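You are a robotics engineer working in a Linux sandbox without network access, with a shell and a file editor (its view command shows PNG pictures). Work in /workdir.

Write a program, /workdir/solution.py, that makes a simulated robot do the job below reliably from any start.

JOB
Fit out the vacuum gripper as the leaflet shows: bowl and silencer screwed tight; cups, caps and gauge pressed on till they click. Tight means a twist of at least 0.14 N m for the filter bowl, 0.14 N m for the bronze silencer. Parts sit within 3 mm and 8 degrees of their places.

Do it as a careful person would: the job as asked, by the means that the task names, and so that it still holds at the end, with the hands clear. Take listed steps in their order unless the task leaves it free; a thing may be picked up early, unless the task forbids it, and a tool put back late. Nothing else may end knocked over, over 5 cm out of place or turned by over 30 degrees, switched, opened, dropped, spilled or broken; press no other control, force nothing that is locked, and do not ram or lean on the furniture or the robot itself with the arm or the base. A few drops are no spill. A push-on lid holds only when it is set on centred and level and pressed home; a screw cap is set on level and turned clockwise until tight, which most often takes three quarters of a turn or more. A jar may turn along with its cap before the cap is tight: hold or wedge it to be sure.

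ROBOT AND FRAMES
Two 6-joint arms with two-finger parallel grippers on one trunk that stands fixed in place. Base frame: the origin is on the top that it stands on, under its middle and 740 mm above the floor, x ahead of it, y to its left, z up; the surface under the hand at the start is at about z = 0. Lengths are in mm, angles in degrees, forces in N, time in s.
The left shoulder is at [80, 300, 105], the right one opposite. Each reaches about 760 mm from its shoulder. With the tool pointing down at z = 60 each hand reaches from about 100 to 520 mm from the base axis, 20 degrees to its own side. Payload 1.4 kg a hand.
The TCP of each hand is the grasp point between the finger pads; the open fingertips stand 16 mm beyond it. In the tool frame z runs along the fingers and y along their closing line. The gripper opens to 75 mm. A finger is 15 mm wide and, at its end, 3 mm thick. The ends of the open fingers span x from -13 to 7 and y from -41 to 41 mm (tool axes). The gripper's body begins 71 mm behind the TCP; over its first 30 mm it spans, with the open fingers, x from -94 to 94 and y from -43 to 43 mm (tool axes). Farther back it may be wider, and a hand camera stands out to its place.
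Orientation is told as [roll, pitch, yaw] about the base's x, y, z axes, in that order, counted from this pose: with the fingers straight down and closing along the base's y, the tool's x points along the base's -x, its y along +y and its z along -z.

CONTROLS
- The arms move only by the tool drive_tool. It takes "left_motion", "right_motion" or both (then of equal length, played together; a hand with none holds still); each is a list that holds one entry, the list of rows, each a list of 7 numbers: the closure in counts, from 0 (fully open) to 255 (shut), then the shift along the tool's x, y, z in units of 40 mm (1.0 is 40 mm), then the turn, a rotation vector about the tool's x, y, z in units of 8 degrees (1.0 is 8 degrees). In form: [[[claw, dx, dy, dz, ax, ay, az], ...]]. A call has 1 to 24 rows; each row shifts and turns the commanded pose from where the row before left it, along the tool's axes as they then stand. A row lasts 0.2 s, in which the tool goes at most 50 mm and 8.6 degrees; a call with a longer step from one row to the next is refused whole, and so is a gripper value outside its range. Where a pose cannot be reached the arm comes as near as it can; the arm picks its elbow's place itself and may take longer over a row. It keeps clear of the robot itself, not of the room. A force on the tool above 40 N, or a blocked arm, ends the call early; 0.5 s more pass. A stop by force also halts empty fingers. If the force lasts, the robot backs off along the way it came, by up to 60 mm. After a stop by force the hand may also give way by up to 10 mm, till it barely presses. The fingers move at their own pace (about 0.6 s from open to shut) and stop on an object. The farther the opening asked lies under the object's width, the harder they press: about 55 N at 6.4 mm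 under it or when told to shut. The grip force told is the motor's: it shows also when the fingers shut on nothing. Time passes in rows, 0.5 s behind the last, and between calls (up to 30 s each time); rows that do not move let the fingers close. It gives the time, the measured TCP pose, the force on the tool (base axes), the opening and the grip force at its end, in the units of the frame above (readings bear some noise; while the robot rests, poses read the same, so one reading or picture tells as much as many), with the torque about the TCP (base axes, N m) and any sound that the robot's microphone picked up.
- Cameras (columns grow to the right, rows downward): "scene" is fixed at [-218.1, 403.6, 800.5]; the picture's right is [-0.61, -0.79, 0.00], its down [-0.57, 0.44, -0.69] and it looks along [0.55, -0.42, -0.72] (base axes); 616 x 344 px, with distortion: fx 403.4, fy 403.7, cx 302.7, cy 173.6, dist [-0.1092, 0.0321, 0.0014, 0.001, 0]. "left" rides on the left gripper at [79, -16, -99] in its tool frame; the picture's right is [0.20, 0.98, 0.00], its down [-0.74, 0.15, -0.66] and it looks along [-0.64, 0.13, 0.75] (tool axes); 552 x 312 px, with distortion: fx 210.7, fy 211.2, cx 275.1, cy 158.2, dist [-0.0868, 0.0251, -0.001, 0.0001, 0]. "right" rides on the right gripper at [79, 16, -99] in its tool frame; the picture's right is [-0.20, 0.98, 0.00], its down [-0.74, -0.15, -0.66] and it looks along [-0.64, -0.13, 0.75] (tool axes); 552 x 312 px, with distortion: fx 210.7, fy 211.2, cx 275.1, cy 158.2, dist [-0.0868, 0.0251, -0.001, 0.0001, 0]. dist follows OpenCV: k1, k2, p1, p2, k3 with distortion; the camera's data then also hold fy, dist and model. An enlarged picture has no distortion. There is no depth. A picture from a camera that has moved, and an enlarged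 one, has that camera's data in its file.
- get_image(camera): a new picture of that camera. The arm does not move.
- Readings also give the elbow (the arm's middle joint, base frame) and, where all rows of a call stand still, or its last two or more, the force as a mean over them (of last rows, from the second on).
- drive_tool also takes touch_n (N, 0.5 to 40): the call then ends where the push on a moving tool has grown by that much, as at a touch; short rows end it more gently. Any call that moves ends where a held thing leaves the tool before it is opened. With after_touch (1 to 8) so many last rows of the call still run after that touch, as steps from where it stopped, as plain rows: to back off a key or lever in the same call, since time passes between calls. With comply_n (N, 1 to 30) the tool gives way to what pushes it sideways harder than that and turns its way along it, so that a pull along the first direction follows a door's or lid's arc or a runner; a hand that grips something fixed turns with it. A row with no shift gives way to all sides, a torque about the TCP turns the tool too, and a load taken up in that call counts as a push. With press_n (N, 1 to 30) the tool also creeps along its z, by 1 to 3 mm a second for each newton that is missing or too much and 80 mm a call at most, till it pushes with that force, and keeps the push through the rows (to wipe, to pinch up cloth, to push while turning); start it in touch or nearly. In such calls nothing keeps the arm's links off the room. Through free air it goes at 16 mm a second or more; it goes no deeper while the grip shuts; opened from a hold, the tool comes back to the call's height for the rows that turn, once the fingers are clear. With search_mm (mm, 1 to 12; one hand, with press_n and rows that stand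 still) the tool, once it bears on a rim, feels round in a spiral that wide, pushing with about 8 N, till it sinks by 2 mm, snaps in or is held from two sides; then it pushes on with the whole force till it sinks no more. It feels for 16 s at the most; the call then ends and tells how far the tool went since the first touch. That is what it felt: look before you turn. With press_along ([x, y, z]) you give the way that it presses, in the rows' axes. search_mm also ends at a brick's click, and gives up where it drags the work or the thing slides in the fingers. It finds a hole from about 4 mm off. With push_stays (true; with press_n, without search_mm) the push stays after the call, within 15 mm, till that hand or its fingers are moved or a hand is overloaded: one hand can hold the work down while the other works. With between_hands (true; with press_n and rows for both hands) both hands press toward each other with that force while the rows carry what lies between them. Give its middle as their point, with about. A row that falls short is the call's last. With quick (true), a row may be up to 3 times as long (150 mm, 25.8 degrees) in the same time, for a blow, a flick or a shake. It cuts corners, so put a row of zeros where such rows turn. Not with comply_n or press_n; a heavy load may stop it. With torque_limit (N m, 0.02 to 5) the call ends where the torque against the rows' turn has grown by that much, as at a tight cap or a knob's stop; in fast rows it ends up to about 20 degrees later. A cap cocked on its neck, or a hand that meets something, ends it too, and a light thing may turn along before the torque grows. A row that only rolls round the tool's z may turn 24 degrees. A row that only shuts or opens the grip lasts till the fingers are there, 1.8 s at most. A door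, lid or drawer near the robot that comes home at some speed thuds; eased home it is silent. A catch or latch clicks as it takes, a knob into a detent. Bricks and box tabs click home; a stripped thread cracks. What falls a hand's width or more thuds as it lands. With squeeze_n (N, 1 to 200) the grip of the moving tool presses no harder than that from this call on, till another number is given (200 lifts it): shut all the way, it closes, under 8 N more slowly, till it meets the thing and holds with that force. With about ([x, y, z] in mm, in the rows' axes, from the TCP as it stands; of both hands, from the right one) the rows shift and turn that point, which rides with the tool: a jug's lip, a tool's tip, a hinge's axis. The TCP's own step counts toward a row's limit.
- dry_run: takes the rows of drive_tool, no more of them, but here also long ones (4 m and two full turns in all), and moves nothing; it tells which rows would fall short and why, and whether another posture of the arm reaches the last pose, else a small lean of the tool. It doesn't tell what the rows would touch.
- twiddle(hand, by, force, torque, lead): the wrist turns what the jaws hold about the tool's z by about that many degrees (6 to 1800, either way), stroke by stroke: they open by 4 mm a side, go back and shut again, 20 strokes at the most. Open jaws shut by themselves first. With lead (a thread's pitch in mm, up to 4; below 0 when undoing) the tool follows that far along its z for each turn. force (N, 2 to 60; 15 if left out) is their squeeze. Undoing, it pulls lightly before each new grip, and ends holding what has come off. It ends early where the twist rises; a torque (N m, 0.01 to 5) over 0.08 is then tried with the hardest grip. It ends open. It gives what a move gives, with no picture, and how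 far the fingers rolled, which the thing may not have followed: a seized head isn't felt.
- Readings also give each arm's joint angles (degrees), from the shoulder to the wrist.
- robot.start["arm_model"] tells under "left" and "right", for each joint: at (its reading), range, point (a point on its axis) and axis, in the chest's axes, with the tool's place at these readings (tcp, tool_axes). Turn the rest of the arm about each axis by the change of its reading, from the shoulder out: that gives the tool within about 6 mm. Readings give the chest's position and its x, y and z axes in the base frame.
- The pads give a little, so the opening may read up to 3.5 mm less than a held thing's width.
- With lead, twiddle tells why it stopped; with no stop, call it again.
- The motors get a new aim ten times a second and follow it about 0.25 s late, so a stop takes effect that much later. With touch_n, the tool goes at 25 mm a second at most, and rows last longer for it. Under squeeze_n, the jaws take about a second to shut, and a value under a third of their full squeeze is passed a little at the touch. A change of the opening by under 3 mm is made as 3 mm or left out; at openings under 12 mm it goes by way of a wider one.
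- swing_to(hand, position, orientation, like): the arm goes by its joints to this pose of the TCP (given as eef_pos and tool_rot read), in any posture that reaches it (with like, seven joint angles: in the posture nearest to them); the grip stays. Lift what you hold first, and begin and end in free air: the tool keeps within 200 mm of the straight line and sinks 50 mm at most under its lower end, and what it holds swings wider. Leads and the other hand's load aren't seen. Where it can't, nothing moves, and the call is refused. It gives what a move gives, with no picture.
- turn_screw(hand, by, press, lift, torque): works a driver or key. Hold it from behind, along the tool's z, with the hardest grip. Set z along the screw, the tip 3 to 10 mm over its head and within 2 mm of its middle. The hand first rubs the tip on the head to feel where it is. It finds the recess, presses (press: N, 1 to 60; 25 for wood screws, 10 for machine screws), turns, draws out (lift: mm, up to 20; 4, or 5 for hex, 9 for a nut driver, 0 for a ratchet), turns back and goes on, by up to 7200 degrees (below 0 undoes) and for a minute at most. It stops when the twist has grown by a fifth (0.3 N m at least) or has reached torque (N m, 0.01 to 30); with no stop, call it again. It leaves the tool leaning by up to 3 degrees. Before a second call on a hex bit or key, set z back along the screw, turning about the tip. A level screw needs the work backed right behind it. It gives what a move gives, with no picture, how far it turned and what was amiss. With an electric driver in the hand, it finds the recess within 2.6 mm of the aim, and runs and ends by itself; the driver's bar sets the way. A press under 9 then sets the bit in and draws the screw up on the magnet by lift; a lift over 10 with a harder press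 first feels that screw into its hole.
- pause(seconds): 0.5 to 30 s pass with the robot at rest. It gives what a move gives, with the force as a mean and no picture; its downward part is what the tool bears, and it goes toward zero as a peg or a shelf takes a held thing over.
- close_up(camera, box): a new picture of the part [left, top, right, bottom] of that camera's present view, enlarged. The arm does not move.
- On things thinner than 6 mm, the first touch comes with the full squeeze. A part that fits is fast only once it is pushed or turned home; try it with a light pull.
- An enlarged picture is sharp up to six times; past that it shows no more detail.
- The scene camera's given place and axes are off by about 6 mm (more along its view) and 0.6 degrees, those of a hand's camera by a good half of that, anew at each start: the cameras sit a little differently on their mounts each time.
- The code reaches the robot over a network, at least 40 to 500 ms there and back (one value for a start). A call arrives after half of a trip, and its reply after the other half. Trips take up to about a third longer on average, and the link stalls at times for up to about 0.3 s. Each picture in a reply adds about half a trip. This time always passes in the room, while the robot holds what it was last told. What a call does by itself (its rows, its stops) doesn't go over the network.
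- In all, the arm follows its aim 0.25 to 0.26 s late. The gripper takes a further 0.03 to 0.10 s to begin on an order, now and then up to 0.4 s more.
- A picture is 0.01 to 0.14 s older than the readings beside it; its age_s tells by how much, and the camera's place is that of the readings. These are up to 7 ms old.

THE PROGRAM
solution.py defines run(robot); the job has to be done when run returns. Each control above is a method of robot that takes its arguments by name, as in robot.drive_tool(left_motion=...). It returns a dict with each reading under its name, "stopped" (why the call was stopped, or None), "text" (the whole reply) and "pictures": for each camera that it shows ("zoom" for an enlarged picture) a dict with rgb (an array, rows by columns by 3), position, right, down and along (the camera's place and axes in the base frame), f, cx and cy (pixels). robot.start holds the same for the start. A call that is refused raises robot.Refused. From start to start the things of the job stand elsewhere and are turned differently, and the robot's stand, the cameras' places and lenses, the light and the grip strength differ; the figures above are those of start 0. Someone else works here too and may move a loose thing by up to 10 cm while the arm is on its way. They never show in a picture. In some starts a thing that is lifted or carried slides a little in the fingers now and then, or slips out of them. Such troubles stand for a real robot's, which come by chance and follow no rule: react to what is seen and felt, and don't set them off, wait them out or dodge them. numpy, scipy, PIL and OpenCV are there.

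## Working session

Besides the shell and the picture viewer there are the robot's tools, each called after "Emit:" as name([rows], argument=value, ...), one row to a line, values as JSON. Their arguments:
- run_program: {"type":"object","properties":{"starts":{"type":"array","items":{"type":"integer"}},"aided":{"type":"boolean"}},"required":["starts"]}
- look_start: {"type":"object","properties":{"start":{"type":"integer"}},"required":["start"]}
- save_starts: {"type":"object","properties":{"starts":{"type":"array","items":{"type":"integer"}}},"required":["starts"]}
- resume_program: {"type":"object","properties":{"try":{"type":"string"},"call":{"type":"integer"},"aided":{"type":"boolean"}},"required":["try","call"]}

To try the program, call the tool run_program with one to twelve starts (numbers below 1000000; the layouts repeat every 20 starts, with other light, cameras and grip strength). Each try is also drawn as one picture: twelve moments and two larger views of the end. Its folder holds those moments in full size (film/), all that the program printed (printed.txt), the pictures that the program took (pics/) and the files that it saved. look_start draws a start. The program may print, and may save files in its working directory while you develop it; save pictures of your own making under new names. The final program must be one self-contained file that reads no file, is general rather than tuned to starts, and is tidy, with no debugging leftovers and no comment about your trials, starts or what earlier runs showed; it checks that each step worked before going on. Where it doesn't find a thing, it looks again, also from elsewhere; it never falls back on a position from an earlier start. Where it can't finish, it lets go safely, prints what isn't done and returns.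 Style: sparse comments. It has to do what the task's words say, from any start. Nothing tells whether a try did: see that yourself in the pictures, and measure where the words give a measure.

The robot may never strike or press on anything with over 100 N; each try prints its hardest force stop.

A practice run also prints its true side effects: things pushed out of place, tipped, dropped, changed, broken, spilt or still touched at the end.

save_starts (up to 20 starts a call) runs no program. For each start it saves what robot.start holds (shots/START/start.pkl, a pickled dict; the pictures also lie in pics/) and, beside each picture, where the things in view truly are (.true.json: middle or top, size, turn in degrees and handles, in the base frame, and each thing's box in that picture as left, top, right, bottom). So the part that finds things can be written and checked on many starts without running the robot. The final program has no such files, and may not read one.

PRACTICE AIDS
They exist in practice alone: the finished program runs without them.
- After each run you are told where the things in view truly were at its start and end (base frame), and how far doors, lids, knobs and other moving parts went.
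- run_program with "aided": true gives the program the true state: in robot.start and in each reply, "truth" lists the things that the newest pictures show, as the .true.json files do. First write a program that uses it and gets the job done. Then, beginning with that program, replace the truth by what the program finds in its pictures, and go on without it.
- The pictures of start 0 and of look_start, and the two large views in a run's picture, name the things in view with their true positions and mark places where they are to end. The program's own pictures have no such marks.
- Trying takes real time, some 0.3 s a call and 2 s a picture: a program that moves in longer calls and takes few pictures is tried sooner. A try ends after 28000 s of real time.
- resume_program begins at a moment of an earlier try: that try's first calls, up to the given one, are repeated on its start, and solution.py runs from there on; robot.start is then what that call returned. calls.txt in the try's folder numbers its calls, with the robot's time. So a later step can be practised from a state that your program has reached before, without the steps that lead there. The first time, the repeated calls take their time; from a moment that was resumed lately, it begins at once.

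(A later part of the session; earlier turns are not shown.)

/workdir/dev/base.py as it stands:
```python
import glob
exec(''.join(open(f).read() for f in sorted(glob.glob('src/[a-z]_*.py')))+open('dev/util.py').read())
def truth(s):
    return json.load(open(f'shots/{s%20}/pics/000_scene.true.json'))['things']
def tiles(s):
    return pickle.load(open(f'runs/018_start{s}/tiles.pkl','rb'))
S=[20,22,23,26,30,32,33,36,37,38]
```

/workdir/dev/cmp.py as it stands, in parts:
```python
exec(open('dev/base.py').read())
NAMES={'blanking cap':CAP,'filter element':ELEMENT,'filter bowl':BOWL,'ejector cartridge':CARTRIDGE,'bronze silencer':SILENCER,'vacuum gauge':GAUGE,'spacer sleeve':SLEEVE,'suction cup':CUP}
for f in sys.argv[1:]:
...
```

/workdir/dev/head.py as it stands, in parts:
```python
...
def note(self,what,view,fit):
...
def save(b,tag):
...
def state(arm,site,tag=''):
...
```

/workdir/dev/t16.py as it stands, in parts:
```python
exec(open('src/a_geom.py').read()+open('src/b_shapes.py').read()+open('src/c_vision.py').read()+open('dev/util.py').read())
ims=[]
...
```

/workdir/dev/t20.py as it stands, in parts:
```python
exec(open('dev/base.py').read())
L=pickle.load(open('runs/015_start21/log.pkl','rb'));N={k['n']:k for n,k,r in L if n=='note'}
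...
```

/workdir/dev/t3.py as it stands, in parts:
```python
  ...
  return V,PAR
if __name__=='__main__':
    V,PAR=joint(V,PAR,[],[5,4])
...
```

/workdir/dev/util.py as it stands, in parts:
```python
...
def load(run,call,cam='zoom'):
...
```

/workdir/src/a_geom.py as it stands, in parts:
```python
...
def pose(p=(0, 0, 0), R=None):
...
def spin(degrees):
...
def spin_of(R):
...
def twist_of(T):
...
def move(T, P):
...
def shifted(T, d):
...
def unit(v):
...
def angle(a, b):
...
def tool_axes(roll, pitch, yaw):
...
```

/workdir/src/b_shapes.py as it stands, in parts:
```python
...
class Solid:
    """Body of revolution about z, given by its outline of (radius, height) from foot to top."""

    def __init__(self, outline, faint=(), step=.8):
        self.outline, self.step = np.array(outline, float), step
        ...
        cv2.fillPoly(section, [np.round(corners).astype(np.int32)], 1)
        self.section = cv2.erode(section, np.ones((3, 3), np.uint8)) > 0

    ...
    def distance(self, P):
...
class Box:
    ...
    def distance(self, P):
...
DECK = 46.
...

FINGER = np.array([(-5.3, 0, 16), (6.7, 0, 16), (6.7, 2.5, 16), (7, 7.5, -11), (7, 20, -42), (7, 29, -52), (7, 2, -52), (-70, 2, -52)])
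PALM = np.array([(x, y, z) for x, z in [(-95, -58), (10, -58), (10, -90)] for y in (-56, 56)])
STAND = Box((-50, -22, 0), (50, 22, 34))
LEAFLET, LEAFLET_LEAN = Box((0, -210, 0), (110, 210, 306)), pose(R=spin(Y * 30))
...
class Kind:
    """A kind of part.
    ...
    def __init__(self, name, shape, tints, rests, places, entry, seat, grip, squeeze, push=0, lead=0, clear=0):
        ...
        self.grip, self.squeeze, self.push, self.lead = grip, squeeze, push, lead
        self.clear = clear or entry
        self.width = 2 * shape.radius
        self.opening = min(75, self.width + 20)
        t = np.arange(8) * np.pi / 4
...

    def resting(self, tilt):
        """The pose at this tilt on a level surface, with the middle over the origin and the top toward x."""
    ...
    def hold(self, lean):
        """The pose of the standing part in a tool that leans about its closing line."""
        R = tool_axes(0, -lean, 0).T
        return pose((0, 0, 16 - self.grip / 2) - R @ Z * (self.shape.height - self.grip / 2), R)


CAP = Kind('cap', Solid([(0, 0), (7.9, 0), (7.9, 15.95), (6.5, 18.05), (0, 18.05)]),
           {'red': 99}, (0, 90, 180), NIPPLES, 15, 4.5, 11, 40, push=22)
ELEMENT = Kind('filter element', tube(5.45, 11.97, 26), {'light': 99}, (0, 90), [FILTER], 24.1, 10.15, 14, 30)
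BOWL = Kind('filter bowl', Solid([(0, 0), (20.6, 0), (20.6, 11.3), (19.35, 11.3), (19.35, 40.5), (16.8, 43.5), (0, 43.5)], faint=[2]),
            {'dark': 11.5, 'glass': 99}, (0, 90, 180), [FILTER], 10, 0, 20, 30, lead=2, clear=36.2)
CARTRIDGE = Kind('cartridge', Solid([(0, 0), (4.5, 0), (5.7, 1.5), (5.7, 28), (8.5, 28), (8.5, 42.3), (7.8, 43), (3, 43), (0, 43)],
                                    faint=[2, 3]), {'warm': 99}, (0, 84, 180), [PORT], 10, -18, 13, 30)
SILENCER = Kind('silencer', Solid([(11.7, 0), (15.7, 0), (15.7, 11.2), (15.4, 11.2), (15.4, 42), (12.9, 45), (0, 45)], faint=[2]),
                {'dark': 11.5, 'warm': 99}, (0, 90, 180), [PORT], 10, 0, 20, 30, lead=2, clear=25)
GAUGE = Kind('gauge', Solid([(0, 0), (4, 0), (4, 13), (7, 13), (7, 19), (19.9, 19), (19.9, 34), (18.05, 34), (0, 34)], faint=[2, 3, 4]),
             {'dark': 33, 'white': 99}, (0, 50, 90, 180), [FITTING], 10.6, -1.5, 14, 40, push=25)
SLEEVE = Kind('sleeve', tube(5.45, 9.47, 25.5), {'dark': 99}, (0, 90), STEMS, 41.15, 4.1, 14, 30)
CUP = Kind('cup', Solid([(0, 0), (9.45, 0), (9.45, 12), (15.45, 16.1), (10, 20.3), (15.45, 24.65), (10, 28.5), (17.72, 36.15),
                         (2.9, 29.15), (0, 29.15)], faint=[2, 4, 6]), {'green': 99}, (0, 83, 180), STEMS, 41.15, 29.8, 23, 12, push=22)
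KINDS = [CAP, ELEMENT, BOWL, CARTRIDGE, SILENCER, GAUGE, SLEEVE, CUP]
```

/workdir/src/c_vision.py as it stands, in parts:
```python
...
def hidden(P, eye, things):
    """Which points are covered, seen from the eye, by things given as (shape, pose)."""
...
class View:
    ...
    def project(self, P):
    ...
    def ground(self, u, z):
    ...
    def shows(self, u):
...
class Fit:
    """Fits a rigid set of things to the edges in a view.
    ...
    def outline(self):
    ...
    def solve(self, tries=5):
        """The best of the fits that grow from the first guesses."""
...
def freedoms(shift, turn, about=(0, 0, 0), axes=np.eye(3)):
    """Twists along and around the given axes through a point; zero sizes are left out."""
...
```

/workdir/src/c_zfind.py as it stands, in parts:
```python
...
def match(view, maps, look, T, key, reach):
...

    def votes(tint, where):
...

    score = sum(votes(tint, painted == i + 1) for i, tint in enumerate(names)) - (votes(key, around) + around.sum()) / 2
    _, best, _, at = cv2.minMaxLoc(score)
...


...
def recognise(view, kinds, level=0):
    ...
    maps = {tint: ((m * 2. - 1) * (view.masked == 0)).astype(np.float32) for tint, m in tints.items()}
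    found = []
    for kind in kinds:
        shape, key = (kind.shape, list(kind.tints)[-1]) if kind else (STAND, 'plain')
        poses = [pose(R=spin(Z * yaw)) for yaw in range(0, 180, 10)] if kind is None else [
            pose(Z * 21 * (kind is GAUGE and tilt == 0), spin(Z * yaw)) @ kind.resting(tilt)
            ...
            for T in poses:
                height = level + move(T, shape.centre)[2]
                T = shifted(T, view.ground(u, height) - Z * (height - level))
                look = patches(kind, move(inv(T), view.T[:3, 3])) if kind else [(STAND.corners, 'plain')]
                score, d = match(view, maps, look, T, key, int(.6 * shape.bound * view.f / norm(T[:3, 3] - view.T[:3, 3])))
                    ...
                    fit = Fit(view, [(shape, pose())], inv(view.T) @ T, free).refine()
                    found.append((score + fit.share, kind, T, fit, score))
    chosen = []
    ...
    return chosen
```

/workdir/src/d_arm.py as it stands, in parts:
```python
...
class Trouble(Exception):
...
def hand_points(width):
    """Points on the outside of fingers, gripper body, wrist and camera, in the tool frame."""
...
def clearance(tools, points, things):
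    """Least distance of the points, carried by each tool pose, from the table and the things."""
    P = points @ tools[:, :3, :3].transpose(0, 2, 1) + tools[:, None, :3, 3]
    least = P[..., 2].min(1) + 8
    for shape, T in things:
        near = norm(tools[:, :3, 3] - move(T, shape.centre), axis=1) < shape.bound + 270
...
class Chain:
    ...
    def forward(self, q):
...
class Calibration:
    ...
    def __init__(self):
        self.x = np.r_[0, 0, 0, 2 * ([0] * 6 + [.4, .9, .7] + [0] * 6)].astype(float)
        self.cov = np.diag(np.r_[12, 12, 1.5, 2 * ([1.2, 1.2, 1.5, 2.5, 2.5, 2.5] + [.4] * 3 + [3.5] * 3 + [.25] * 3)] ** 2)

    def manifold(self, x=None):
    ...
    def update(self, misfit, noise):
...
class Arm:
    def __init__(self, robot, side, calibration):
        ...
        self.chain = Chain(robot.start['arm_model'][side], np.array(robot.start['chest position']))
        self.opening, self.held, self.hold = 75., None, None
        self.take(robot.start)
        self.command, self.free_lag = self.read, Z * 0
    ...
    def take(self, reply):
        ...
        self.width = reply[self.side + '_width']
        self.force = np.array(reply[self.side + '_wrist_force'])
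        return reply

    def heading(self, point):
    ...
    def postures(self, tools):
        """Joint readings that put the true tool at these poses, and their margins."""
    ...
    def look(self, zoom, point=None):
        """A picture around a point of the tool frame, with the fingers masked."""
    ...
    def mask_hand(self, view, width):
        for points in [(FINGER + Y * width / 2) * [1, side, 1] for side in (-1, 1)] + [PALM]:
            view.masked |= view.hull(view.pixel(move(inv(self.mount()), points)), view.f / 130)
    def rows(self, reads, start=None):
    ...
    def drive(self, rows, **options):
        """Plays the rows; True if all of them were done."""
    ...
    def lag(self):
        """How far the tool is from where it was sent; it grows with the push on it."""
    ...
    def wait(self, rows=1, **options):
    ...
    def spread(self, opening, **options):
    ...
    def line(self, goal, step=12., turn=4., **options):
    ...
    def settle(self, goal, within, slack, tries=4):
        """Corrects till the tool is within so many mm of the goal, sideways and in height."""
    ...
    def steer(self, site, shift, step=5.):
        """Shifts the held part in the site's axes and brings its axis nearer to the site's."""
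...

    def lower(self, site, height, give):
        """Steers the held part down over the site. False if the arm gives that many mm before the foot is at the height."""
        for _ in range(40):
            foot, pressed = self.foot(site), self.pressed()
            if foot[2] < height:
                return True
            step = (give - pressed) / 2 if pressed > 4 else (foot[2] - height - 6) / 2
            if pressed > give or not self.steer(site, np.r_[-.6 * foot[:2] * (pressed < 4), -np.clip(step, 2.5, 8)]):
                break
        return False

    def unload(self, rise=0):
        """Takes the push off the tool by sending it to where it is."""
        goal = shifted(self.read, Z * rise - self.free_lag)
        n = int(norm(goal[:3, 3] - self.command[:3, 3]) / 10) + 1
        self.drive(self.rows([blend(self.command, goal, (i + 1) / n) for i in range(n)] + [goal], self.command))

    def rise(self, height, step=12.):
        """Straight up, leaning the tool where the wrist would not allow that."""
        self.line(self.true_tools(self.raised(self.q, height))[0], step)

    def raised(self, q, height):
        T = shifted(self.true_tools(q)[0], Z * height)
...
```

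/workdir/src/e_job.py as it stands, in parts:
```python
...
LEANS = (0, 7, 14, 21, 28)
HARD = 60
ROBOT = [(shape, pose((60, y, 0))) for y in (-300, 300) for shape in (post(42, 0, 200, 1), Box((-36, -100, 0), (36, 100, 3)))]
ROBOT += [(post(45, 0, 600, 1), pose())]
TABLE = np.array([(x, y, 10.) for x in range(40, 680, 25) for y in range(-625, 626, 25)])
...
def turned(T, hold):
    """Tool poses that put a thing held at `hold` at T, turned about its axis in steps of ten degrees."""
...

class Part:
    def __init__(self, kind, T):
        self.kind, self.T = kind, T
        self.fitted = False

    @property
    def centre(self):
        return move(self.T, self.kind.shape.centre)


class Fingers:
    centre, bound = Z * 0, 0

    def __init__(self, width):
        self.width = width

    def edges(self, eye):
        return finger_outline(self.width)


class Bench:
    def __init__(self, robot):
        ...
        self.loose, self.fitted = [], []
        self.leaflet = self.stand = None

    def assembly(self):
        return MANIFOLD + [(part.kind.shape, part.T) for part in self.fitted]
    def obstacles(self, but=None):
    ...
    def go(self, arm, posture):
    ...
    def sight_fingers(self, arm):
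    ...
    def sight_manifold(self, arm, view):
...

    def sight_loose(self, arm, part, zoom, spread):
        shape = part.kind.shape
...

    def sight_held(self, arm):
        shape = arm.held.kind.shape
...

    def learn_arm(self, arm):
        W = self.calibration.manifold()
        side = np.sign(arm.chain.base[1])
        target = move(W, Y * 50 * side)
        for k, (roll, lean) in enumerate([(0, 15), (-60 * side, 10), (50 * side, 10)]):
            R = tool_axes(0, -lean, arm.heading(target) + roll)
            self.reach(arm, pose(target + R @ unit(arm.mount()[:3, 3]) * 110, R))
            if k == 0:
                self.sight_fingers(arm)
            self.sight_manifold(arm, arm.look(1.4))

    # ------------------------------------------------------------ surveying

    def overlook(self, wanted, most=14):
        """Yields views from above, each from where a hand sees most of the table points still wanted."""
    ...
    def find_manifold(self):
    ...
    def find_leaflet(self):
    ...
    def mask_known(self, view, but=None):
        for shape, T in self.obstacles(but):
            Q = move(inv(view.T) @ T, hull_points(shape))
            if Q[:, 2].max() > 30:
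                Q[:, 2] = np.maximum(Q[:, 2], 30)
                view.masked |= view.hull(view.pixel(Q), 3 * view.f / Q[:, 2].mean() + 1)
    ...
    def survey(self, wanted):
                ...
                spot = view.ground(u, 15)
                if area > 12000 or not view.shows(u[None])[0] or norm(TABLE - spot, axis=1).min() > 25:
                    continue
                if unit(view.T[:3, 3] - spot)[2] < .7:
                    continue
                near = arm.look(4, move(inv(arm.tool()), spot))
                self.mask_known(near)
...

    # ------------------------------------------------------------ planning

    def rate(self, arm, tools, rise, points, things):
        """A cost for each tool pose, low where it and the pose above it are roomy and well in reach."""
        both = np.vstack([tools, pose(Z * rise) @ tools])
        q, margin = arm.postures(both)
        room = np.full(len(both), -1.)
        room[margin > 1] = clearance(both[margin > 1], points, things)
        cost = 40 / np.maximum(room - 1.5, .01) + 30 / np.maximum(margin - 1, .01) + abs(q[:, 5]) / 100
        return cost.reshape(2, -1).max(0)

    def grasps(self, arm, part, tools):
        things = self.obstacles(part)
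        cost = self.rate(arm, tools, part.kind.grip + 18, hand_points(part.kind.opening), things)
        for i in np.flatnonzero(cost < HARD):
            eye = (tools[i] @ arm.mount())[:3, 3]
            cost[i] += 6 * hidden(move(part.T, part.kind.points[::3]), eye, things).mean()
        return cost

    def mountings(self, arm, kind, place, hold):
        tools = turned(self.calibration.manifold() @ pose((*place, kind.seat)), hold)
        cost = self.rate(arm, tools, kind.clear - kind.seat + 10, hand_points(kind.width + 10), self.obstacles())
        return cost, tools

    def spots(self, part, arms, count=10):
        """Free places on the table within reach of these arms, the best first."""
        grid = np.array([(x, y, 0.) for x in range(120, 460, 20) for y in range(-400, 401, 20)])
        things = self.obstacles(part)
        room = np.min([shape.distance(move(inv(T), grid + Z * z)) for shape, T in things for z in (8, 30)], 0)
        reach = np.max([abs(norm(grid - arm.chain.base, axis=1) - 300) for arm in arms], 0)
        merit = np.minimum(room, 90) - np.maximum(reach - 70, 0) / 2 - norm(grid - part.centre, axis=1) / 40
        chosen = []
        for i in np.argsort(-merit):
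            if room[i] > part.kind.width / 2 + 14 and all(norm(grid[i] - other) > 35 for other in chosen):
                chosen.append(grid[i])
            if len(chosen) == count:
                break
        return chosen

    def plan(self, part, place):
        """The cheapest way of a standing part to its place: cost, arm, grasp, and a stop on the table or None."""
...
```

View /workdir/pics/a.png

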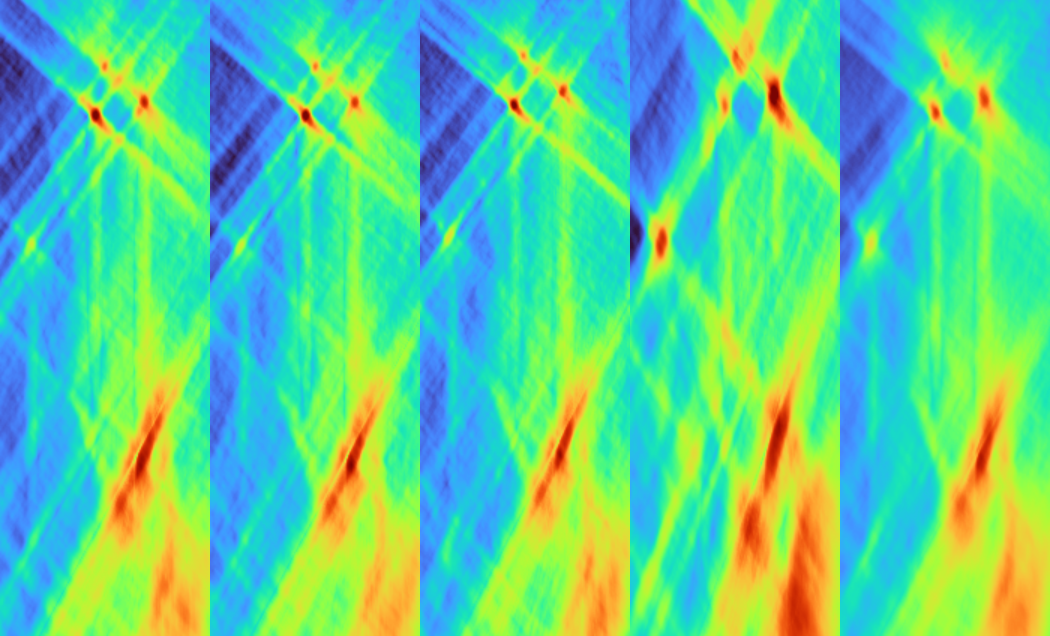

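```bash
cd /workdir; python3 - <<'E'
s=open('src/b_shapes.py').read()
s=s.replace('''    """Body of revolution about z, given by its outline of (radius, height) from foot to top."""

    def __init__(self, outline, faint=(), step=.8):''','''    """Body of revolution about z, given by its outline of (radius, height); it is clear above `opaque`."""

    def __init__(self, outline, faint=(), step=.8, opaque=999):''')
s=s.replace('''        self.section = cv2.erode(section''','''        section[int(opaque * 20) + 10:] = 0
        self.section = cv2.erode(section''')
i=s.index('FINGER = np.array');j=s.index('STAND = Box')
s=s[:i]+'''FINGER = [np.array([(-5.3, 0, 16), (6.7, 0, 16), (6.7, 2.5, 16), (7, 8, -12), (7, 1, -12), (-30, 1, -12)]),
          np.array([(7, 8, -12), (7, 1, -12), (-30, 1, -12), (7, 23, -45), (7, 2, -45), (-58, 2, -45)])]
PALM = np.array([(x, y, z) for x, z in [(-80, -58), (8, -58), (8, -72)] for y in (-46, 46)])
'''+s[j:]
s=s.replace("CAP = Kind('cap', Solid([(0, 0), (7.9, 0),","CAP = Kind('cap', Solid([(3.9, 0), (7.9, 0),")
i=s.index("BOWL = Kind");j=s.index("{'dark': 11.5, 'glass'")
s=s[:i]+'''BOWL = Kind('filter bowl', Solid([(16.3, 0), (20.7, 0), (20.7, 11.5), (19.55, 11.5), (19.55, 41.1), (17, 44.1), (0, 44.1),
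                                  (0, 40.2), (16.3, 40.2)], faint=[0, 2], opaque=11.5),
            '''+s[j:]
s=s.replace('''        """The pose of the standing part in a tool that leans about its closing line."""
        R = tool_axes(0, -lean, 0).T
        return pose((0, 0, 16 - self.grip / 2) - R @ Z * (self.shape.height - self.grip / 2), R)
''','''        """The part's pose in a tool that leans from its axis about the closing line."""
        R = tool_axes(0, -lean, 0).T
        depth = self.grip / 2 if abs(lean) < 30 else min(self.grip / 2, self.shape.radius - 4.5)
        height = self.grip / 2 if abs(lean) > 120 else self.shape.height - self.grip / 2
        return pose((0, 0, 16 - depth) - R @ Z * height, R)
''')
open('src/b_shapes.py','w').write(s)

s=open('src/c_zfind.py').read()
s=s.replace('''    found = []
    for kind in kinds:
        shape, key = (kind.shape, list(kind.tints)[-1]) if kind else (STAND, 'plain')
''','''    maps['glass'][tints['table']] = 0
    found = []
    for kind in kinds:
        shape, key = (kind.shape, list(kind.tints)[-1]) if kind else (STAND, 'plain')
        anchor = shape.centre + Z * (list(kind.tints.values())[0] / 2 if kind and len(kind.tints) > 1 else 0)
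''')
s=s.replace('''                height = level + move(T, shape.centre)[2]
                T = shifted(T, view.ground(u, height) - Z * (height - level))
''','''                height = level + move(T, anchor)[2]
                T = shifted(T, view.ground(u, height) - move(T, anchor))
''')
s=s.replace("- (votes(key, around) + around.sum()) / 2","- votes('+' + key, around)")
s=s.replace("    maps['glass'][tints['table']] = 0\n","    maps['glass'][tints['table']] = 0\n    maps.update({'+' + tint: np.maximum(m, 0) for tint, m in maps.items()})\n")
s=s.replace("found.append((score + fit.share, kind, T, fit, score))","found.append((score + fit.share + .05 * (T[2, 2] > .99), kind, T, fit, score))")
open('src/c_zfind.py','w').write(s)

s=open('src/d_arm.py').read()
s=s.replace("[(FINGER + Y * width / 2) * [1, side, 1] for side in (-1, 1)] + [PALM]","[(piece + Y * width / 2) * [1, side, 1] for piece in FINGER for side in (-1, 1)] + [PALM]")
s=s.replace("    least = P[..., 2].min(1) + 8\n","    least = (P[..., 2] + 4 * (points[:, 2] > -25)).min(1)\n")
s=s.replace("self.opening, self.held, self.hold = 75., None, None\n","self.opening, self.held, self.hold, self.snapped = 75., None, None, False\n")
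s=s.replace('''        self.force = np.array(reply[self.side + '_wrist_force'])
        return reply
''','''        self.force, self.torque = np.array(reply[self.side + '_wrist_force']), np.array(reply[self.side + '_torque'])
        self.snapped |= 'snap' in reply['text'] or 'click' in reply['text']
        return reply

    def holding(self):
        return self.held is not None and self.width > .45 * self.held.kind.width
''')
i=s.index('    def lower(self');j=s.index('    def unload')
s=s[:i]+'''    def lower(self, site, height, give):
        """Steers the held part down over the site till its foot is at the height or it snaps in.

        False if the arm gives that many mm before."""
        for _ in range(40):
            foot, pressed = self.foot(site), self.pressed()
            if foot[2] < height or self.snapped:
                return True
            step = (give - pressed) / 2 if pressed > 4 else (foot[2] - height - 6) / 2
            if pressed > give or self.force[2] > 33:
                break
            if not self.steer(site, np.r_[-.6 * foot[:2] * (pressed < 4), -np.clip(step, 2.5, 8)]):
                break
        return self.snapped

    def turn(self, site, degrees, step=7.5, **options):
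        """Turns the tool about the site's axis."""
        n = int(abs(degrees) / step) + 1
        tools = np.array([site @ pose(R=spin(Z * degrees * min(i + 1, n) / n)) @ inv(site) @ self.tool() for i in range(n + 1)])
        return self.drive(self.rows(self.chain.forward(self.postures(tools)[0])[0]), **options)

'''+s[j:]
open('src/d_arm.py','w').write(s)

s=open('src/e_job.py').read()
s=s.replace('''        self.fitted = False

    @property
    def centre(self):
        return move(self.T, self.kind.shape.centre)
''','''
    @property
    def centre(self):
        return move(self.T, self.kind.shape.centre)

    @property
    def standing(self):
        return self.T[2, 2] > .98

    @property
    def hover(self):
        """How far over its grasp the fingertips are well clear of it."""
        return 18 + (self.kind.grip if self.standing else np.ptp(move(self.T, self.kind.points)[:, 2]) - 4)
''')
i=s.index('    def sight_loose');j=s.index('    def sight_held')
s=s[:i]+'''    def sight_loose(self, view, part, spread):
        shape, lying = part.kind.shape, abs(part.T[2, 2]) < .9
        covers = [(s, inv(part.T) @ T) for s, T in self.obstacles(part)]
        free = freedoms([spread, spread, 2.5], [.5, .5, (2 + spread / 2) * lying], shape.centre, part.T[:3, :3].T)
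        fit = Fit(view, [(shape, pose())], inv(view.T) @ part.T, free, covers).solve()
        self.note('loose', view, fit)
        if fit.share < .5 or fit.count < 40:
            return False
        seen = view.T @ fit.M
        R = spin(Z * spin_of(seen[:3, :3] @ part.T[:3, :3].T)) @ part.T[:3, :3]
        part.T = pose(move(seen, shape.centre) - R @ shape.centre, R)
        return True

    def sight_placed(self, arm, kind, place):
        """The pose on the manifold of a part that sits on this place, or None."""
        self.sight_manifold(arm, arm.look(1.5))
        T = pose((*place, kind.seat + 1))
        M = inv(arm.tool() @ arm.mount()) @ self.calibration.manifold() @ T
        view = arm.look(2.5, move(arm.mount() @ M, kind.shape.centre))
        covers = [(shape, inv(T) @ other) for shape, other in self.assembly()]
        fit = Fit(view, [(kind.shape, pose())], M, freedoms([.8, .8, 3.5], [1, 1, 0]), covers).solve()
        self.note('placed', view, fit)
        return T @ inv(M) @ fit.M if fit.share > .5 else None

'''+s[j:]
i=s.index('    def learn_arm');j=s.index('    # ------------------------------------------------------------ surveying')
s=s[:i]+'''    def learn_arm(self, arm):
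        """Looks at the manifold from close by with the wrist at three angles."""
        side = np.sign(arm.chain.base[1])
        middle = move(self.calibration.manifold(), Y * 50 * side)
        back = unit((arm.chain.base - middle) * [1, 1, 0])
        for roll in (0, -60 * side, 50 * side):
            axes = [tool_axes(0, -lean, arm.heading(middle) + roll) for lean in (10, 20, 30)]
            tools = [pose(middle + back * off + R @ unit(arm.mount()[:3, 3]) * 110, R) for off in range(0, 200, 35) for R in axes]
            for q, margin in zip(*arm.postures(np.array(tools))):
                if margin > 3 and self.go(arm, q):
                    self.sight_manifold(arm, arm.look(1.4))
                    break

'''+s[j:]
s=s.replace('''                if area > 12000 or not view.shows(u[None])[0] or norm(TABLE - spot, axis=1).min() > 25:
                    continue
                if unit(view.T[:3, 3] - spot)[2] < .7:
                    continue
''','''                if area > 12000 or not view.shows(u[None])[0] or norm(TABLE - spot, axis=1).min() > 25:
                    continue
                if unit(view.T[:3, 3] - spot)[2] < .7 or min(shape.distance(move(inv(T), spot)) for shape, T in ROBOT) < 18:
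                    continue
''')
s=s.replace('''        for shape, T in self.obstacles(but):
            Q =''','''        for shape, T in self.obstacles(but):
            if shape is STAND and GAUGE in self.missing():
                continue
            Q =''')
s=s[:s.index('    # ------------------------------------------------------------ planning')]+'''    # ------------------------------------------------------------ planning

    def rate(self, arm, tools, rise, points, things):
        """A cost for each tool pose, low where it and the pose above it are roomy and well in reach."""
        cost = np.full(len(tools), 1e4)
        for height in (0, rise):
            i = np.flatnonzero(cost < HARD if height else (tools[:, 2, 2] < -.45) & (abs(tools[:, 2, 1]) < .2))
            if len(i):
                raised = pose(Z * height) @ tools[i]
                q, margin = arm.postures(raised)
                room = np.full(len(i), -1.)
                room[margin > 1] = clearance(raised[margin > 1], points, things)
                here = 40 / np.maximum(room - 1.5, .01) + 30 / np.maximum(margin - 1, .01) + abs(q[:, 5]) / 100
                cost[i] = np.maximum(here, cost[i] if height else 0)
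        return cost

    def grasps(self, arm, part, tools, things):
        cost = self.rate(arm, tools, part.hover, hand_points(part.kind.opening), things) + 40 * abs(tools[:, 2, 1])
        for i in np.flatnonzero(cost < HARD):
            eye = (tools[i] @ arm.mount())[:3, 3]
            cost[i] += 6 * hidden(move(part.T, part.kind.points[::3]), eye, things).mean()
        return cost

    def mountings(self, arm, part, place, hold):
        kind = part.kind
        tools = turned(self.calibration.manifold() @ pose((*place, kind.seat)), hold)
        cost = self.rate(arm, tools, kind.clear - kind.seat + 10, hand_points(kind.width + 10), self.obstacles(part))
        lean = angle(hold[:3, 2], -Z)
        if kind.lead:
            strokes = np.cumprod([np.roll(cost < HARD, k) for k in range(24)], 0).sum(0)
            return cost + 60 / np.maximum(strokes - 2, .1) + (lean / 4.5) ** 2, tools
        return cost + min((lean / 9) ** 2, lean / 2), tools

    def spots(self, part, arms, count):
        """Free places on the table within reach of these arms, the best first."""
        grid = np.array([(x, y, 0.) for x in range(120, 480, 20) for y in range(-520, 521, 20)])
        things = self.obstacles(part)
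        room = np.min([shape.distance(move(inv(T), grid + Z * z)) for shape, T in things for z in (8, 30)], 0)
        reach = np.max([abs(norm(grid - arm.chain.base, axis=1) - 320) for arm in arms], 0)
        merit = np.minimum(room, 90) - np.maximum(reach - 60, 0) / 2 - norm(grid - part.centre, axis=1) / 40
        chosen = []
        for i in np.argsort(-merit):
            if room[i] > part.kind.shape.bound + 8 and all(norm(grid[i] - other) > 45 for other in chosen):
                chosen.append(grid[i])
            if len(chosen) == count:
                break
        return chosen

    def stops(self, part, place, arm):
        """Poses in which this arm may leave the part on the table, with the cost of going on from there."""
        kind, things = part.kind, self.obstacles(part)
        mounts = {(other, lean): self.mountings(other, part, place, kind.hold(lean))[0].min() for other in self.arms for lean in LEANS}
        last, lean = min(mounts, key=mounts.get)
        hand, yaws = hand_points(kind.opening), [pose(R=spin(Z * yaw)) for yaw in range(0, 360, 15)]
        poses, costs = [], []
        for spot in self.spots(part, (arm, last), 4) + self.spots(part, (arm,), 0 if part.standing and arm is last else 3):
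            again = 10 + self.rate(last, turned(pose(spot), kind.hold(lean)), kind.grip + 18, hand, things).min()
            for tilt in kind.stands:
                poses += [shifted(yaw @ kind.resting(tilt), spot) for yaw in yaws]
                costs += [mounts[last, lean] + min(again, 35 if not part.standing else 1e4) + abs(tilt) / 2] * len(yaws)
            if not part.standing:
                lying = np.array([shifted(yaw @ kind.resting(90), spot) for yaw in yaws])
                again = np.min([self.rate(other, lying @ pose(R=spin(Z * flip)) @ inv(kind.hold(lean_up)), kind.width + 14, hand, things)
                                for other in (self.arms if kind.stands else [last]) for flip in (0, 180) for lean_up in (-48, 58)], 0)
                for tilt in (90, 108):
                    for flip in (0, 180):
                        poses += [shifted(yaw @ kind.resting(tilt) @ pose(R=spin(Z * flip)), spot) for yaw in yaws]
                        costs += list(mounts[last, lean] + 45 + np.minimum(again, 40) + (tilt - 90) / 3)
        return np.array(poses).reshape(-1, 4, 4), np.array(costs)

    def onward(self, arm, part, place, hold, stops, direct=True):
        """The cheapest next move with the part in this hold: its cost and a pose on the table, or None to mount it."""
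        ways = [(self.mountings(arm, part, place, hold)[0].min() if direct else 1e4, None)]
        if ways[0][0] > 24:
            if arm not in stops:
                stops[arm] = self.stops(part, place, arm)
            poses, costs = stops[arm]
            if len(poses):
                costs = costs + self.rate(arm, poses @ inv(hold), 25, hand_points(part.kind.width + 12), self.obstacles(part))
                ways.append((costs.min(), poses[costs.argmin()]))
        return min(ways, key=lambda way: way[0])

    def plan(self, part, place):
        """The cheapest grasp by which the part gets to its place: cost, arm and tool pose."""
        things, picks, stops = self.obstacles(part), [], {}
        for arm in self.arms:
            for lean in LEANS if part.standing else range(-180, 180, 6):
                tools = turned(part.T, part.kind.hold(lean))
                cost = self.grasps(arm, part, tools, things) + (angle(tools[np.argmin(tools[:, 2, 2]), :3, 2], -Z) / 18) ** 2
                if cost.min() < HARD:
                    picks.append((cost.min(), arm, lean, tools[cost.argmin()]))
        best = 1e4, None, None
        for cost, arm, lean, tool in sorted(picks, key=lambda pick: pick[0]):
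            if cost + 3 < best[0]:
                cost += self.onward(arm, part, place, part.kind.hold(lean), stops)[0]
                best = min(best, (cost, arm, tool), key=lambda way: way[0])
        return best

    # ------------------------------------------------------------ handling

    def lose(self, part, why):
        self.loose = [other for other in self.loose if other is not part]
        self.last_seen = part.centre
        if part.kind is GAUGE:
            self.stand = None
        raise Trouble(why)

    def pick(self, arm, part, tool):
        kind, hold = part.kind, inv(tool) @ part.T
        arm.opening = kind.opening
        self.reach(arm, shifted(tool, Z * part.hover))
        view = arm.look(1.7, move(inv(arm.tool()), part.centre))
        self.sight_manifold(arm, view)
        if not self.sight_loose(view, part, 7):
            self.lose(part, 'it is no longer where it was')
        for other in self.loose:
            if other is not part and norm(other.centre - part.centre) < 90 and view.shows(view.project(other.centre[None]))[0]:
                self.sight_loose(view, other, 6)
        if self.rate(arm, np.array([part.T @ inv(hold)]), part.hover, hand_points(kind.opening), self.obstacles(part))[0] > 2 * HARD:
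            raise Trouble('no room for that grasp')
        arm.settle(shifted(part.T @ inv(hold), Z * (part.hover - 8)), 3, 10, 1)
        if not arm.line(part.T @ inv(hold), 6):
            self.lose(part, 'the fingers met something')
        if not self.sight_loose(arm.look(3, move(inv(arm.tool()), part.centre)), part, 2):
            self.lose(part, 'it is not between the fingers')
        arm.settle(part.T @ inv(hold), 1.5, 2, 3)
        arm.spread(0, squeeze_n=kind.squeeze)
        arm.held, arm.hold = part, inv(arm.tool()) @ part.T
        arm.hold[1, 3] -= move(arm.hold, kind.shape.centre)[1]
        self.loose.remove(part)
        arm.rise(30 + 18 * (part.centre[2] > DECK), 8)
        self.check_hold(arm)

    def check_hold(self, arm):
        if not arm.holding():
            raise Trouble('it is not in the fingers')
        before = arm.hold
        self.sight_held(arm)
        print('   held', arm.width, twist_of(inv(before) @ arm.hold))

    def let_go(self, arm, rise):
        arm.unload()
        arm.spread(arm.held.kind.width + 12, squeeze_n=200)
        arm.held = None
        arm.rise(rise, 8)

    def set_down(self, arm, T):
        part = arm.held
        self.reach(arm, shifted(T @ inv(arm.hold), Z * 18))
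        self.check_hold(arm)
        arm.line(shifted(T @ inv(arm.hold), Z * 8), 6)
        arm.free_lag = arm.lag()
        for _ in range(8):
            if arm.pressed() > 6 or not arm.line(shifted(T @ inv(arm.hold), Z * ((arm.tool() @ arm.hold - T)[2, 3] - 4)), 4):
                break
        tilt = angle(T[:3, 2], Z)
        yaw = np.degrees(np.arctan2(T[1, 2], T[0, 2]))
        rest = pose(R=spin(Z * yaw)) @ part.kind.resting(min(part.kind.rests, key=lambda rest: abs(rest - tilt)))
        part.T = shifted(rest, move(arm.tool() @ arm.hold, part.kind.shape.centre) * [1, 1, 0])
        self.loose.append(part)
        self.let_go(arm, part.hover)

    def site(self, arm, place):
        """The place as this arm sees it now, and whether the picture showed the manifold."""
        view = arm.look(1.5)
        fit = self.sight_manifold(arm, view)
        return (view.T @ fit.M if fit else self.calibration.manifold()) @ pose((*place, 0)), fit is not None

    def aim(self, arm, place, height):
        """Brings the held part's foot over the place."""
        for _ in range(4):
            site, seen = self.site(arm, place)
            error = arm.foot(site) - Z * height
            if seen and norm(error[:2]) < 2.5 and -2.5 < error[2] < 5:
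                break
            arm.steer(site, -.9 * error)
        for _ in range(6):
            error = arm.foot(site) - Z * height
            if norm(error[:2]) < .7 and -2 < error[2] < 3:
                break
            arm.steer(site, -.7 * error)
        arm.free_lag = arm.lag()
        return site

    def enter(self, arm, place):
        """Gets the held part's foot onto or into its place."""
        kind = arm.held.kind
        cost, tools = self.mountings(arm, arm.held, place, arm.hold)
        self.reach(arm, shifted(tools[cost.argmin()], Z * (kind.clear - kind.seat + 12)))
        arm.snapped = False
        for attempt in range(8):
            self.check_hold(arm)
            aside = (attempt > 1) * 1.1 * np.array([np.cos(attempt * 2.4), np.sin(attempt * 2.4)])
            for height in sorted({kind.clear, kind.entry}, reverse=True):
                site = self.aim(arm, place + aside, height + 3.5)
            if arm.lower(site, kind.entry - (2 if kind.lead else 3.5), 28 if kind is CUP else 9):
                return site
            print('   blocked', arm.foot(site))
            arm.unload(kind.clear + 4 - arm.foot(site)[2])
        raise Stuck('it does not go on')

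    def press(self, arm, site):
        if not arm.snapped:
            arm.spread(0, squeeze_n=50)
        if not arm.lower(site, -99, 70):
            state(arm, site, 'no click')
            raise Stuck('it does not click')

    def stroke(self, arm, site, way):
        """How far the tool can turn about the site's axis, either way."""
        turns = way * np.arange(5, 240, 5)
        tools = np.array([site @ pose(R=spin(Z * turn)) @ inv(site) @ arm.tool() for turn in turns])
        free = self.rate(arm, tools, 2, hand_points(arm.held.kind.width + 12), self.obstacles()) < HARD / 3
        return way * 5 * np.cumprod(free).sum()

    def regrip(self, arm, place, site):
        """Opens, turns the hand back and takes the part again."""
        kind, height = arm.held.kind, arm.foot(site)[2]
        arm.unload()
        arm.spread(kind.width + 14, squeeze_n=200)
        arm.turn(site, self.stroke(arm, site, 1))
        held, arm.held = arm.held, None
        site = self.site(arm, place)[0]
        arm.held = held
        for _ in range(3):
            error = arm.foot(site) - Z * np.clip(height, 1, 6)
            if norm(error[:2]) > 1 or abs(error[2]) > 2:
                arm.steer(site, -.8 * error)
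        arm.free_lag = arm.lag()
        arm.spread(0, squeeze_n=40)
        return site

    def screw(self, arm, place, site):
        """Turns the part clockwise till it stops, then twists it well past the torque asked for."""
        arm.lower(site, -99, 7)
        total = 0
        while total < 1800:
            before, turn = arm.tool(), self.stroke(arm, site, -1)
            free = arm.turn(site, turn, torque_limit=.2)
            total -= turn if free else spin_of((inv(site) @ arm.tool() @ inv(before) @ site)[:3, :3])[2]
            state(arm, site, f'stroke {turn} total {total:.0f}')
            if not free and not arm.holding():
                raise Trouble('it is not in the fingers')
            if free or self.stroke(arm, site, -1) > -40:
                site = self.regrip(arm, place, site)
                arm.steer(site, -Z * 4)
            if not free:
                for _ in range(6):
                    arm.turn(site, -6, 2)
                    print('      twist', -arm.torque @ arm.tool()[:3, 2])
                    if -arm.torque @ arm.tool()[:3, 2] > TWIST:
                        return
            total += 20 * (turn > -20)
        raise Stuck('it does not get tight')

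    def mount(self, arm, place):
        part, kind = arm.held, arm.held.kind
        site = self.enter(arm, place)
        if kind.push:
            self.press(arm, site)
        elif kind.lead:
            self.screw(arm, place, site)
        else:
            arm.lower(site, kind.seat + 1, 14)
        state(arm, site, 'home')
        self.let_go(arm, kind.grip + 14)
        T = self.sight_placed(arm, kind, place)
        print('   result', None if T is None else twist_of(T) - (*place, kind.seat, 0, 0, 0))
        if T is None:
            self.lose(Part(kind, site), 'it is not on its place')
        if T[2, 3] > kind.seat + 2.5:
            self.loose.append(Part(kind, self.calibration.manifold() @ pose((*place, T[2, 3]))))
            raise Trouble('it is not home')
        part.T = pose((*place, kind.seat))
        self.fitted.append(part)

    def fetch(self, kind, place):
        if not any(part.kind is kind for part in self.loose):
            self.survey(np.exp(-norm(TABLE - self.last_seen, axis=1) / 120))
        ways = [(self.plan(part, place), part) for part in self.loose if part.kind is kind]
        if not ways:
            raise Trouble('none is in sight')
        (cost, arm, tool), part = min(ways, key=lambda way: way[0][0])
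        if arm is None:
            self.lose(part, 'it cannot be grasped')
        print(kind.name, 'plan', round(cost, 1), arm.side, 'tilt', round(angle(tool[:3, 2], -Z)), 'at', part.centre, self.robot.n)
        self.pick(arm, part, tool)
        return arm

    def recover(self):
        for arm in self.arms:
            arm.wait()
            if arm.held and not arm.holding():
                self.last_seen, arm.held = arm.tool()[:3, 3] * [1, 1, 0], None
                arm.spread(30, squeeze_n=200)
            if arm.tool()[2, 3] < 130:
                arm.unload()
                arm.rise(45, 8)

    def install(self, kind, place):
        direct = True
        for _ in range(12):
            try:
                arm = next((arm for arm in self.arms if arm.held), None) or self.fetch(kind, place)
                cost, stop = self.onward(arm, arm.held, place, arm.hold, {}, direct or not kind.stands)
                if stop is None:
                    return self.mount(arm, place)
                print('   set down', round(cost, 1), stop[:3, 3], round(angle(stop[:3, 2], Z)), self.robot.n)
                self.set_down(arm, stop)
                direct = True
            except (Trouble, self.robot.Refused) as trouble:
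                print(f'{kind.name}: {trouble}', self.robot.n)
                direct = not isinstance(trouble, Stuck)
                self.recover()
        raise Trouble(f'gave up on the {kind.name}')

    def prepare(self):
        for arm in self.arms:
            self.sight_fingers(arm)
        self.find_manifold()
        for arm in self.arms:
            self.learn_arm(arm)
        self.find_leaflet()
        self.survey(np.ones(len(TABLE)))

    def work(self):
        for kind in KINDS:
            for place in kind.places:
                if not any(part.kind is kind and tuple(part.T[:2, 3]) == place for part in self.fitted):
                    self.install(kind, np.array(place))
                    save(self, str(len(self.fitted)))
'''
s=s.replace("        self.leaflet = self.stand = None\n","        self.leaflet = self.stand = None\n        self.last_seen = TABLE.mean(0)\n")
s=s.replace("HARD = 60\n","HARD = 60\nTWIST = .38\n")
s=s.replace("class Part:",'''class Stuck(Trouble):
    """Trouble that calls for a new grasp."""


class Part:''')
open('src/e_job.py','w').write(s)
s=open('src/b_shapes.py').read()
s=s.replace("        self.clear = clear or entry\n","        self.clear = clear or entry\n        self.stands = (0, -10, 10) if shape.outline[1, 0] > 5 else ()\n")
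open('src/b_shapes.py','w').write(s)
s=open('src/d_arm.py').read()
s=s.replace('''        self.cov = np.diag(np.r_[12, 12, 1.5,''','''        self.x[0] = 350
        self.cov = np.diag(np.r_[20, 20, 3,''')
open('src/d_arm.py','w').write(s)
E
cat > dev/t21.py <<'E'
exec(open('dev/base.py').read())
class R: pass
NAMES={'blanking cap':CAP,'filter element':ELEMENT,'filter bowl':BOWL,'ejector cartridge':CARTRIDGE,'bronze silencer':SILENCER,'vacuum gauge':GAUGE,'spacer sleeve':SLEEVE,'suction cup':CUP}
def bench(path):
    d=pickle.load(open(path,'rb'));r=R();r.start=d['start'];b=Bench(r);b.calibration.x,b.calibration.cov=d['x'],d['cov']
    b.loose=[Part(KINDS[k],T) for k,T in d['loose']];b.fitted=[Part(KINDS[k],T) for k,T in d['fitted']];b.leaflet,b.stand=d['leaflet'],d['stand'];return b
if __name__=='__main__':
  for s in (43,59):
    b=bench(f'runs/019_start{s}/state_seen.pkl')
    for p in sorted(b.loose,key=lambda p:KINDS.index(p.kind)):
        if p.kind in(SLEEVE,CUP) and s==59: continue
        place=np.array(p.kind.places[0]);t=time.time();c,arm,tool=b.plan(p,place);t=time.time()-t
        if arm is None: print(p.kind.name,'none');continue
        hold=inv(tool)@p.T;c2,stop=b.onward(arm,p,place,hold,{})
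        print(f'{p.kind.name:15s} tilt {angle(p.T[:3,2],Z):.0f} cost {c:.1f} {arm.side} pick tilt {angle(tool[:3,2],-Z):.0f} lean {angle(hold[:3,2],-Z):.0f} cpu {t:.1f}',stop is not None and (stop[:3,3].round(),round(angle(stop[:3,2],Z))))
E
python3 dev/t21.py
```

```text
cap             tilt 0 cost 19.2 right pick tilt 21 lean 21 cpu 5.8 False
cap             tilt 180 cost 87.7 right pick tilt 42 lean 138 cpu 19.1 (array([140.,  60.,   0.]), 0)
filter element  tilt 0 cost 27.0 right pick tilt 0 lean 0 cpu 6.5 (array([140., -20.,   0.]), 0)
filter bowl     tilt 0 cost 17.4 left pick tilt 0 lean 0 cpu 32.2 False
cartridge       tilt 0 cost 27.2 right pick tilt 0 lean 0 cpu 10.1 False
silencer        tilt 90 cost 85.5 right pick tilt 0 lean 90 cpu 14.0 (array([ 320., -322.,   16.]), 90)
gauge           tilt 0 cost 13.5 right pick tilt 7 lean 7 cpu 1.6 False
sleeve          tilt 0 cost 17.1 left pick tilt 21 lean 21 cpu 0.9 False
sleeve          tilt 0 cost 11.0 left pick tilt 7 lean 7 cpu 1.6 False
sleeve          tilt 0 cost 11.0 left pick tilt 7 lean 7 cpu 2.8 False
sleeve          tilt 0 cost 11.3 left pick tilt 7 lean 7 cpu 2.7 False
cup             tilt 0 cost 20.2 left pick tilt 14 lean 14 cpu 4.2 False
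cup             tilt 0 cost 10.1 left pick tilt 7 lean 7 cpu 1.8 False
cup             tilt 0 cost 9.5 left pick tilt 7 lean 7 cpu 1.8 False
cup             tilt 0 cost 18.3 left pick tilt 0 lean 0 cpu 7.6 False
cap             tilt 180 cost 85.9 right pick tilt 24 lean 156 cpu 28.2 (array([180., -80.,   0.]), 0)
cap             tilt 180 cost 88.8 left pick tilt 24 lean 156 cpu 22.1 (array([ 200., -100.,    0.]), 0)
filter element  tilt 0 cost 16.7 right pick tilt 21 lean 21 cpu 7.1 False
filter bowl     tilt 0 cost 29.6 right pick tilt 14 lean 14 cpu 10.0 (array([180.,  20.,   0.]), 0)
cartridge       tilt 0 cost 20.3 right pick tilt 0 lean 0 cpu 11.6 False
silencer        tilt 90 cost 65.9 right pick tilt 26 lean 66 cpu 17.8 (array([ 356., -401.,    3.]), 10)
```

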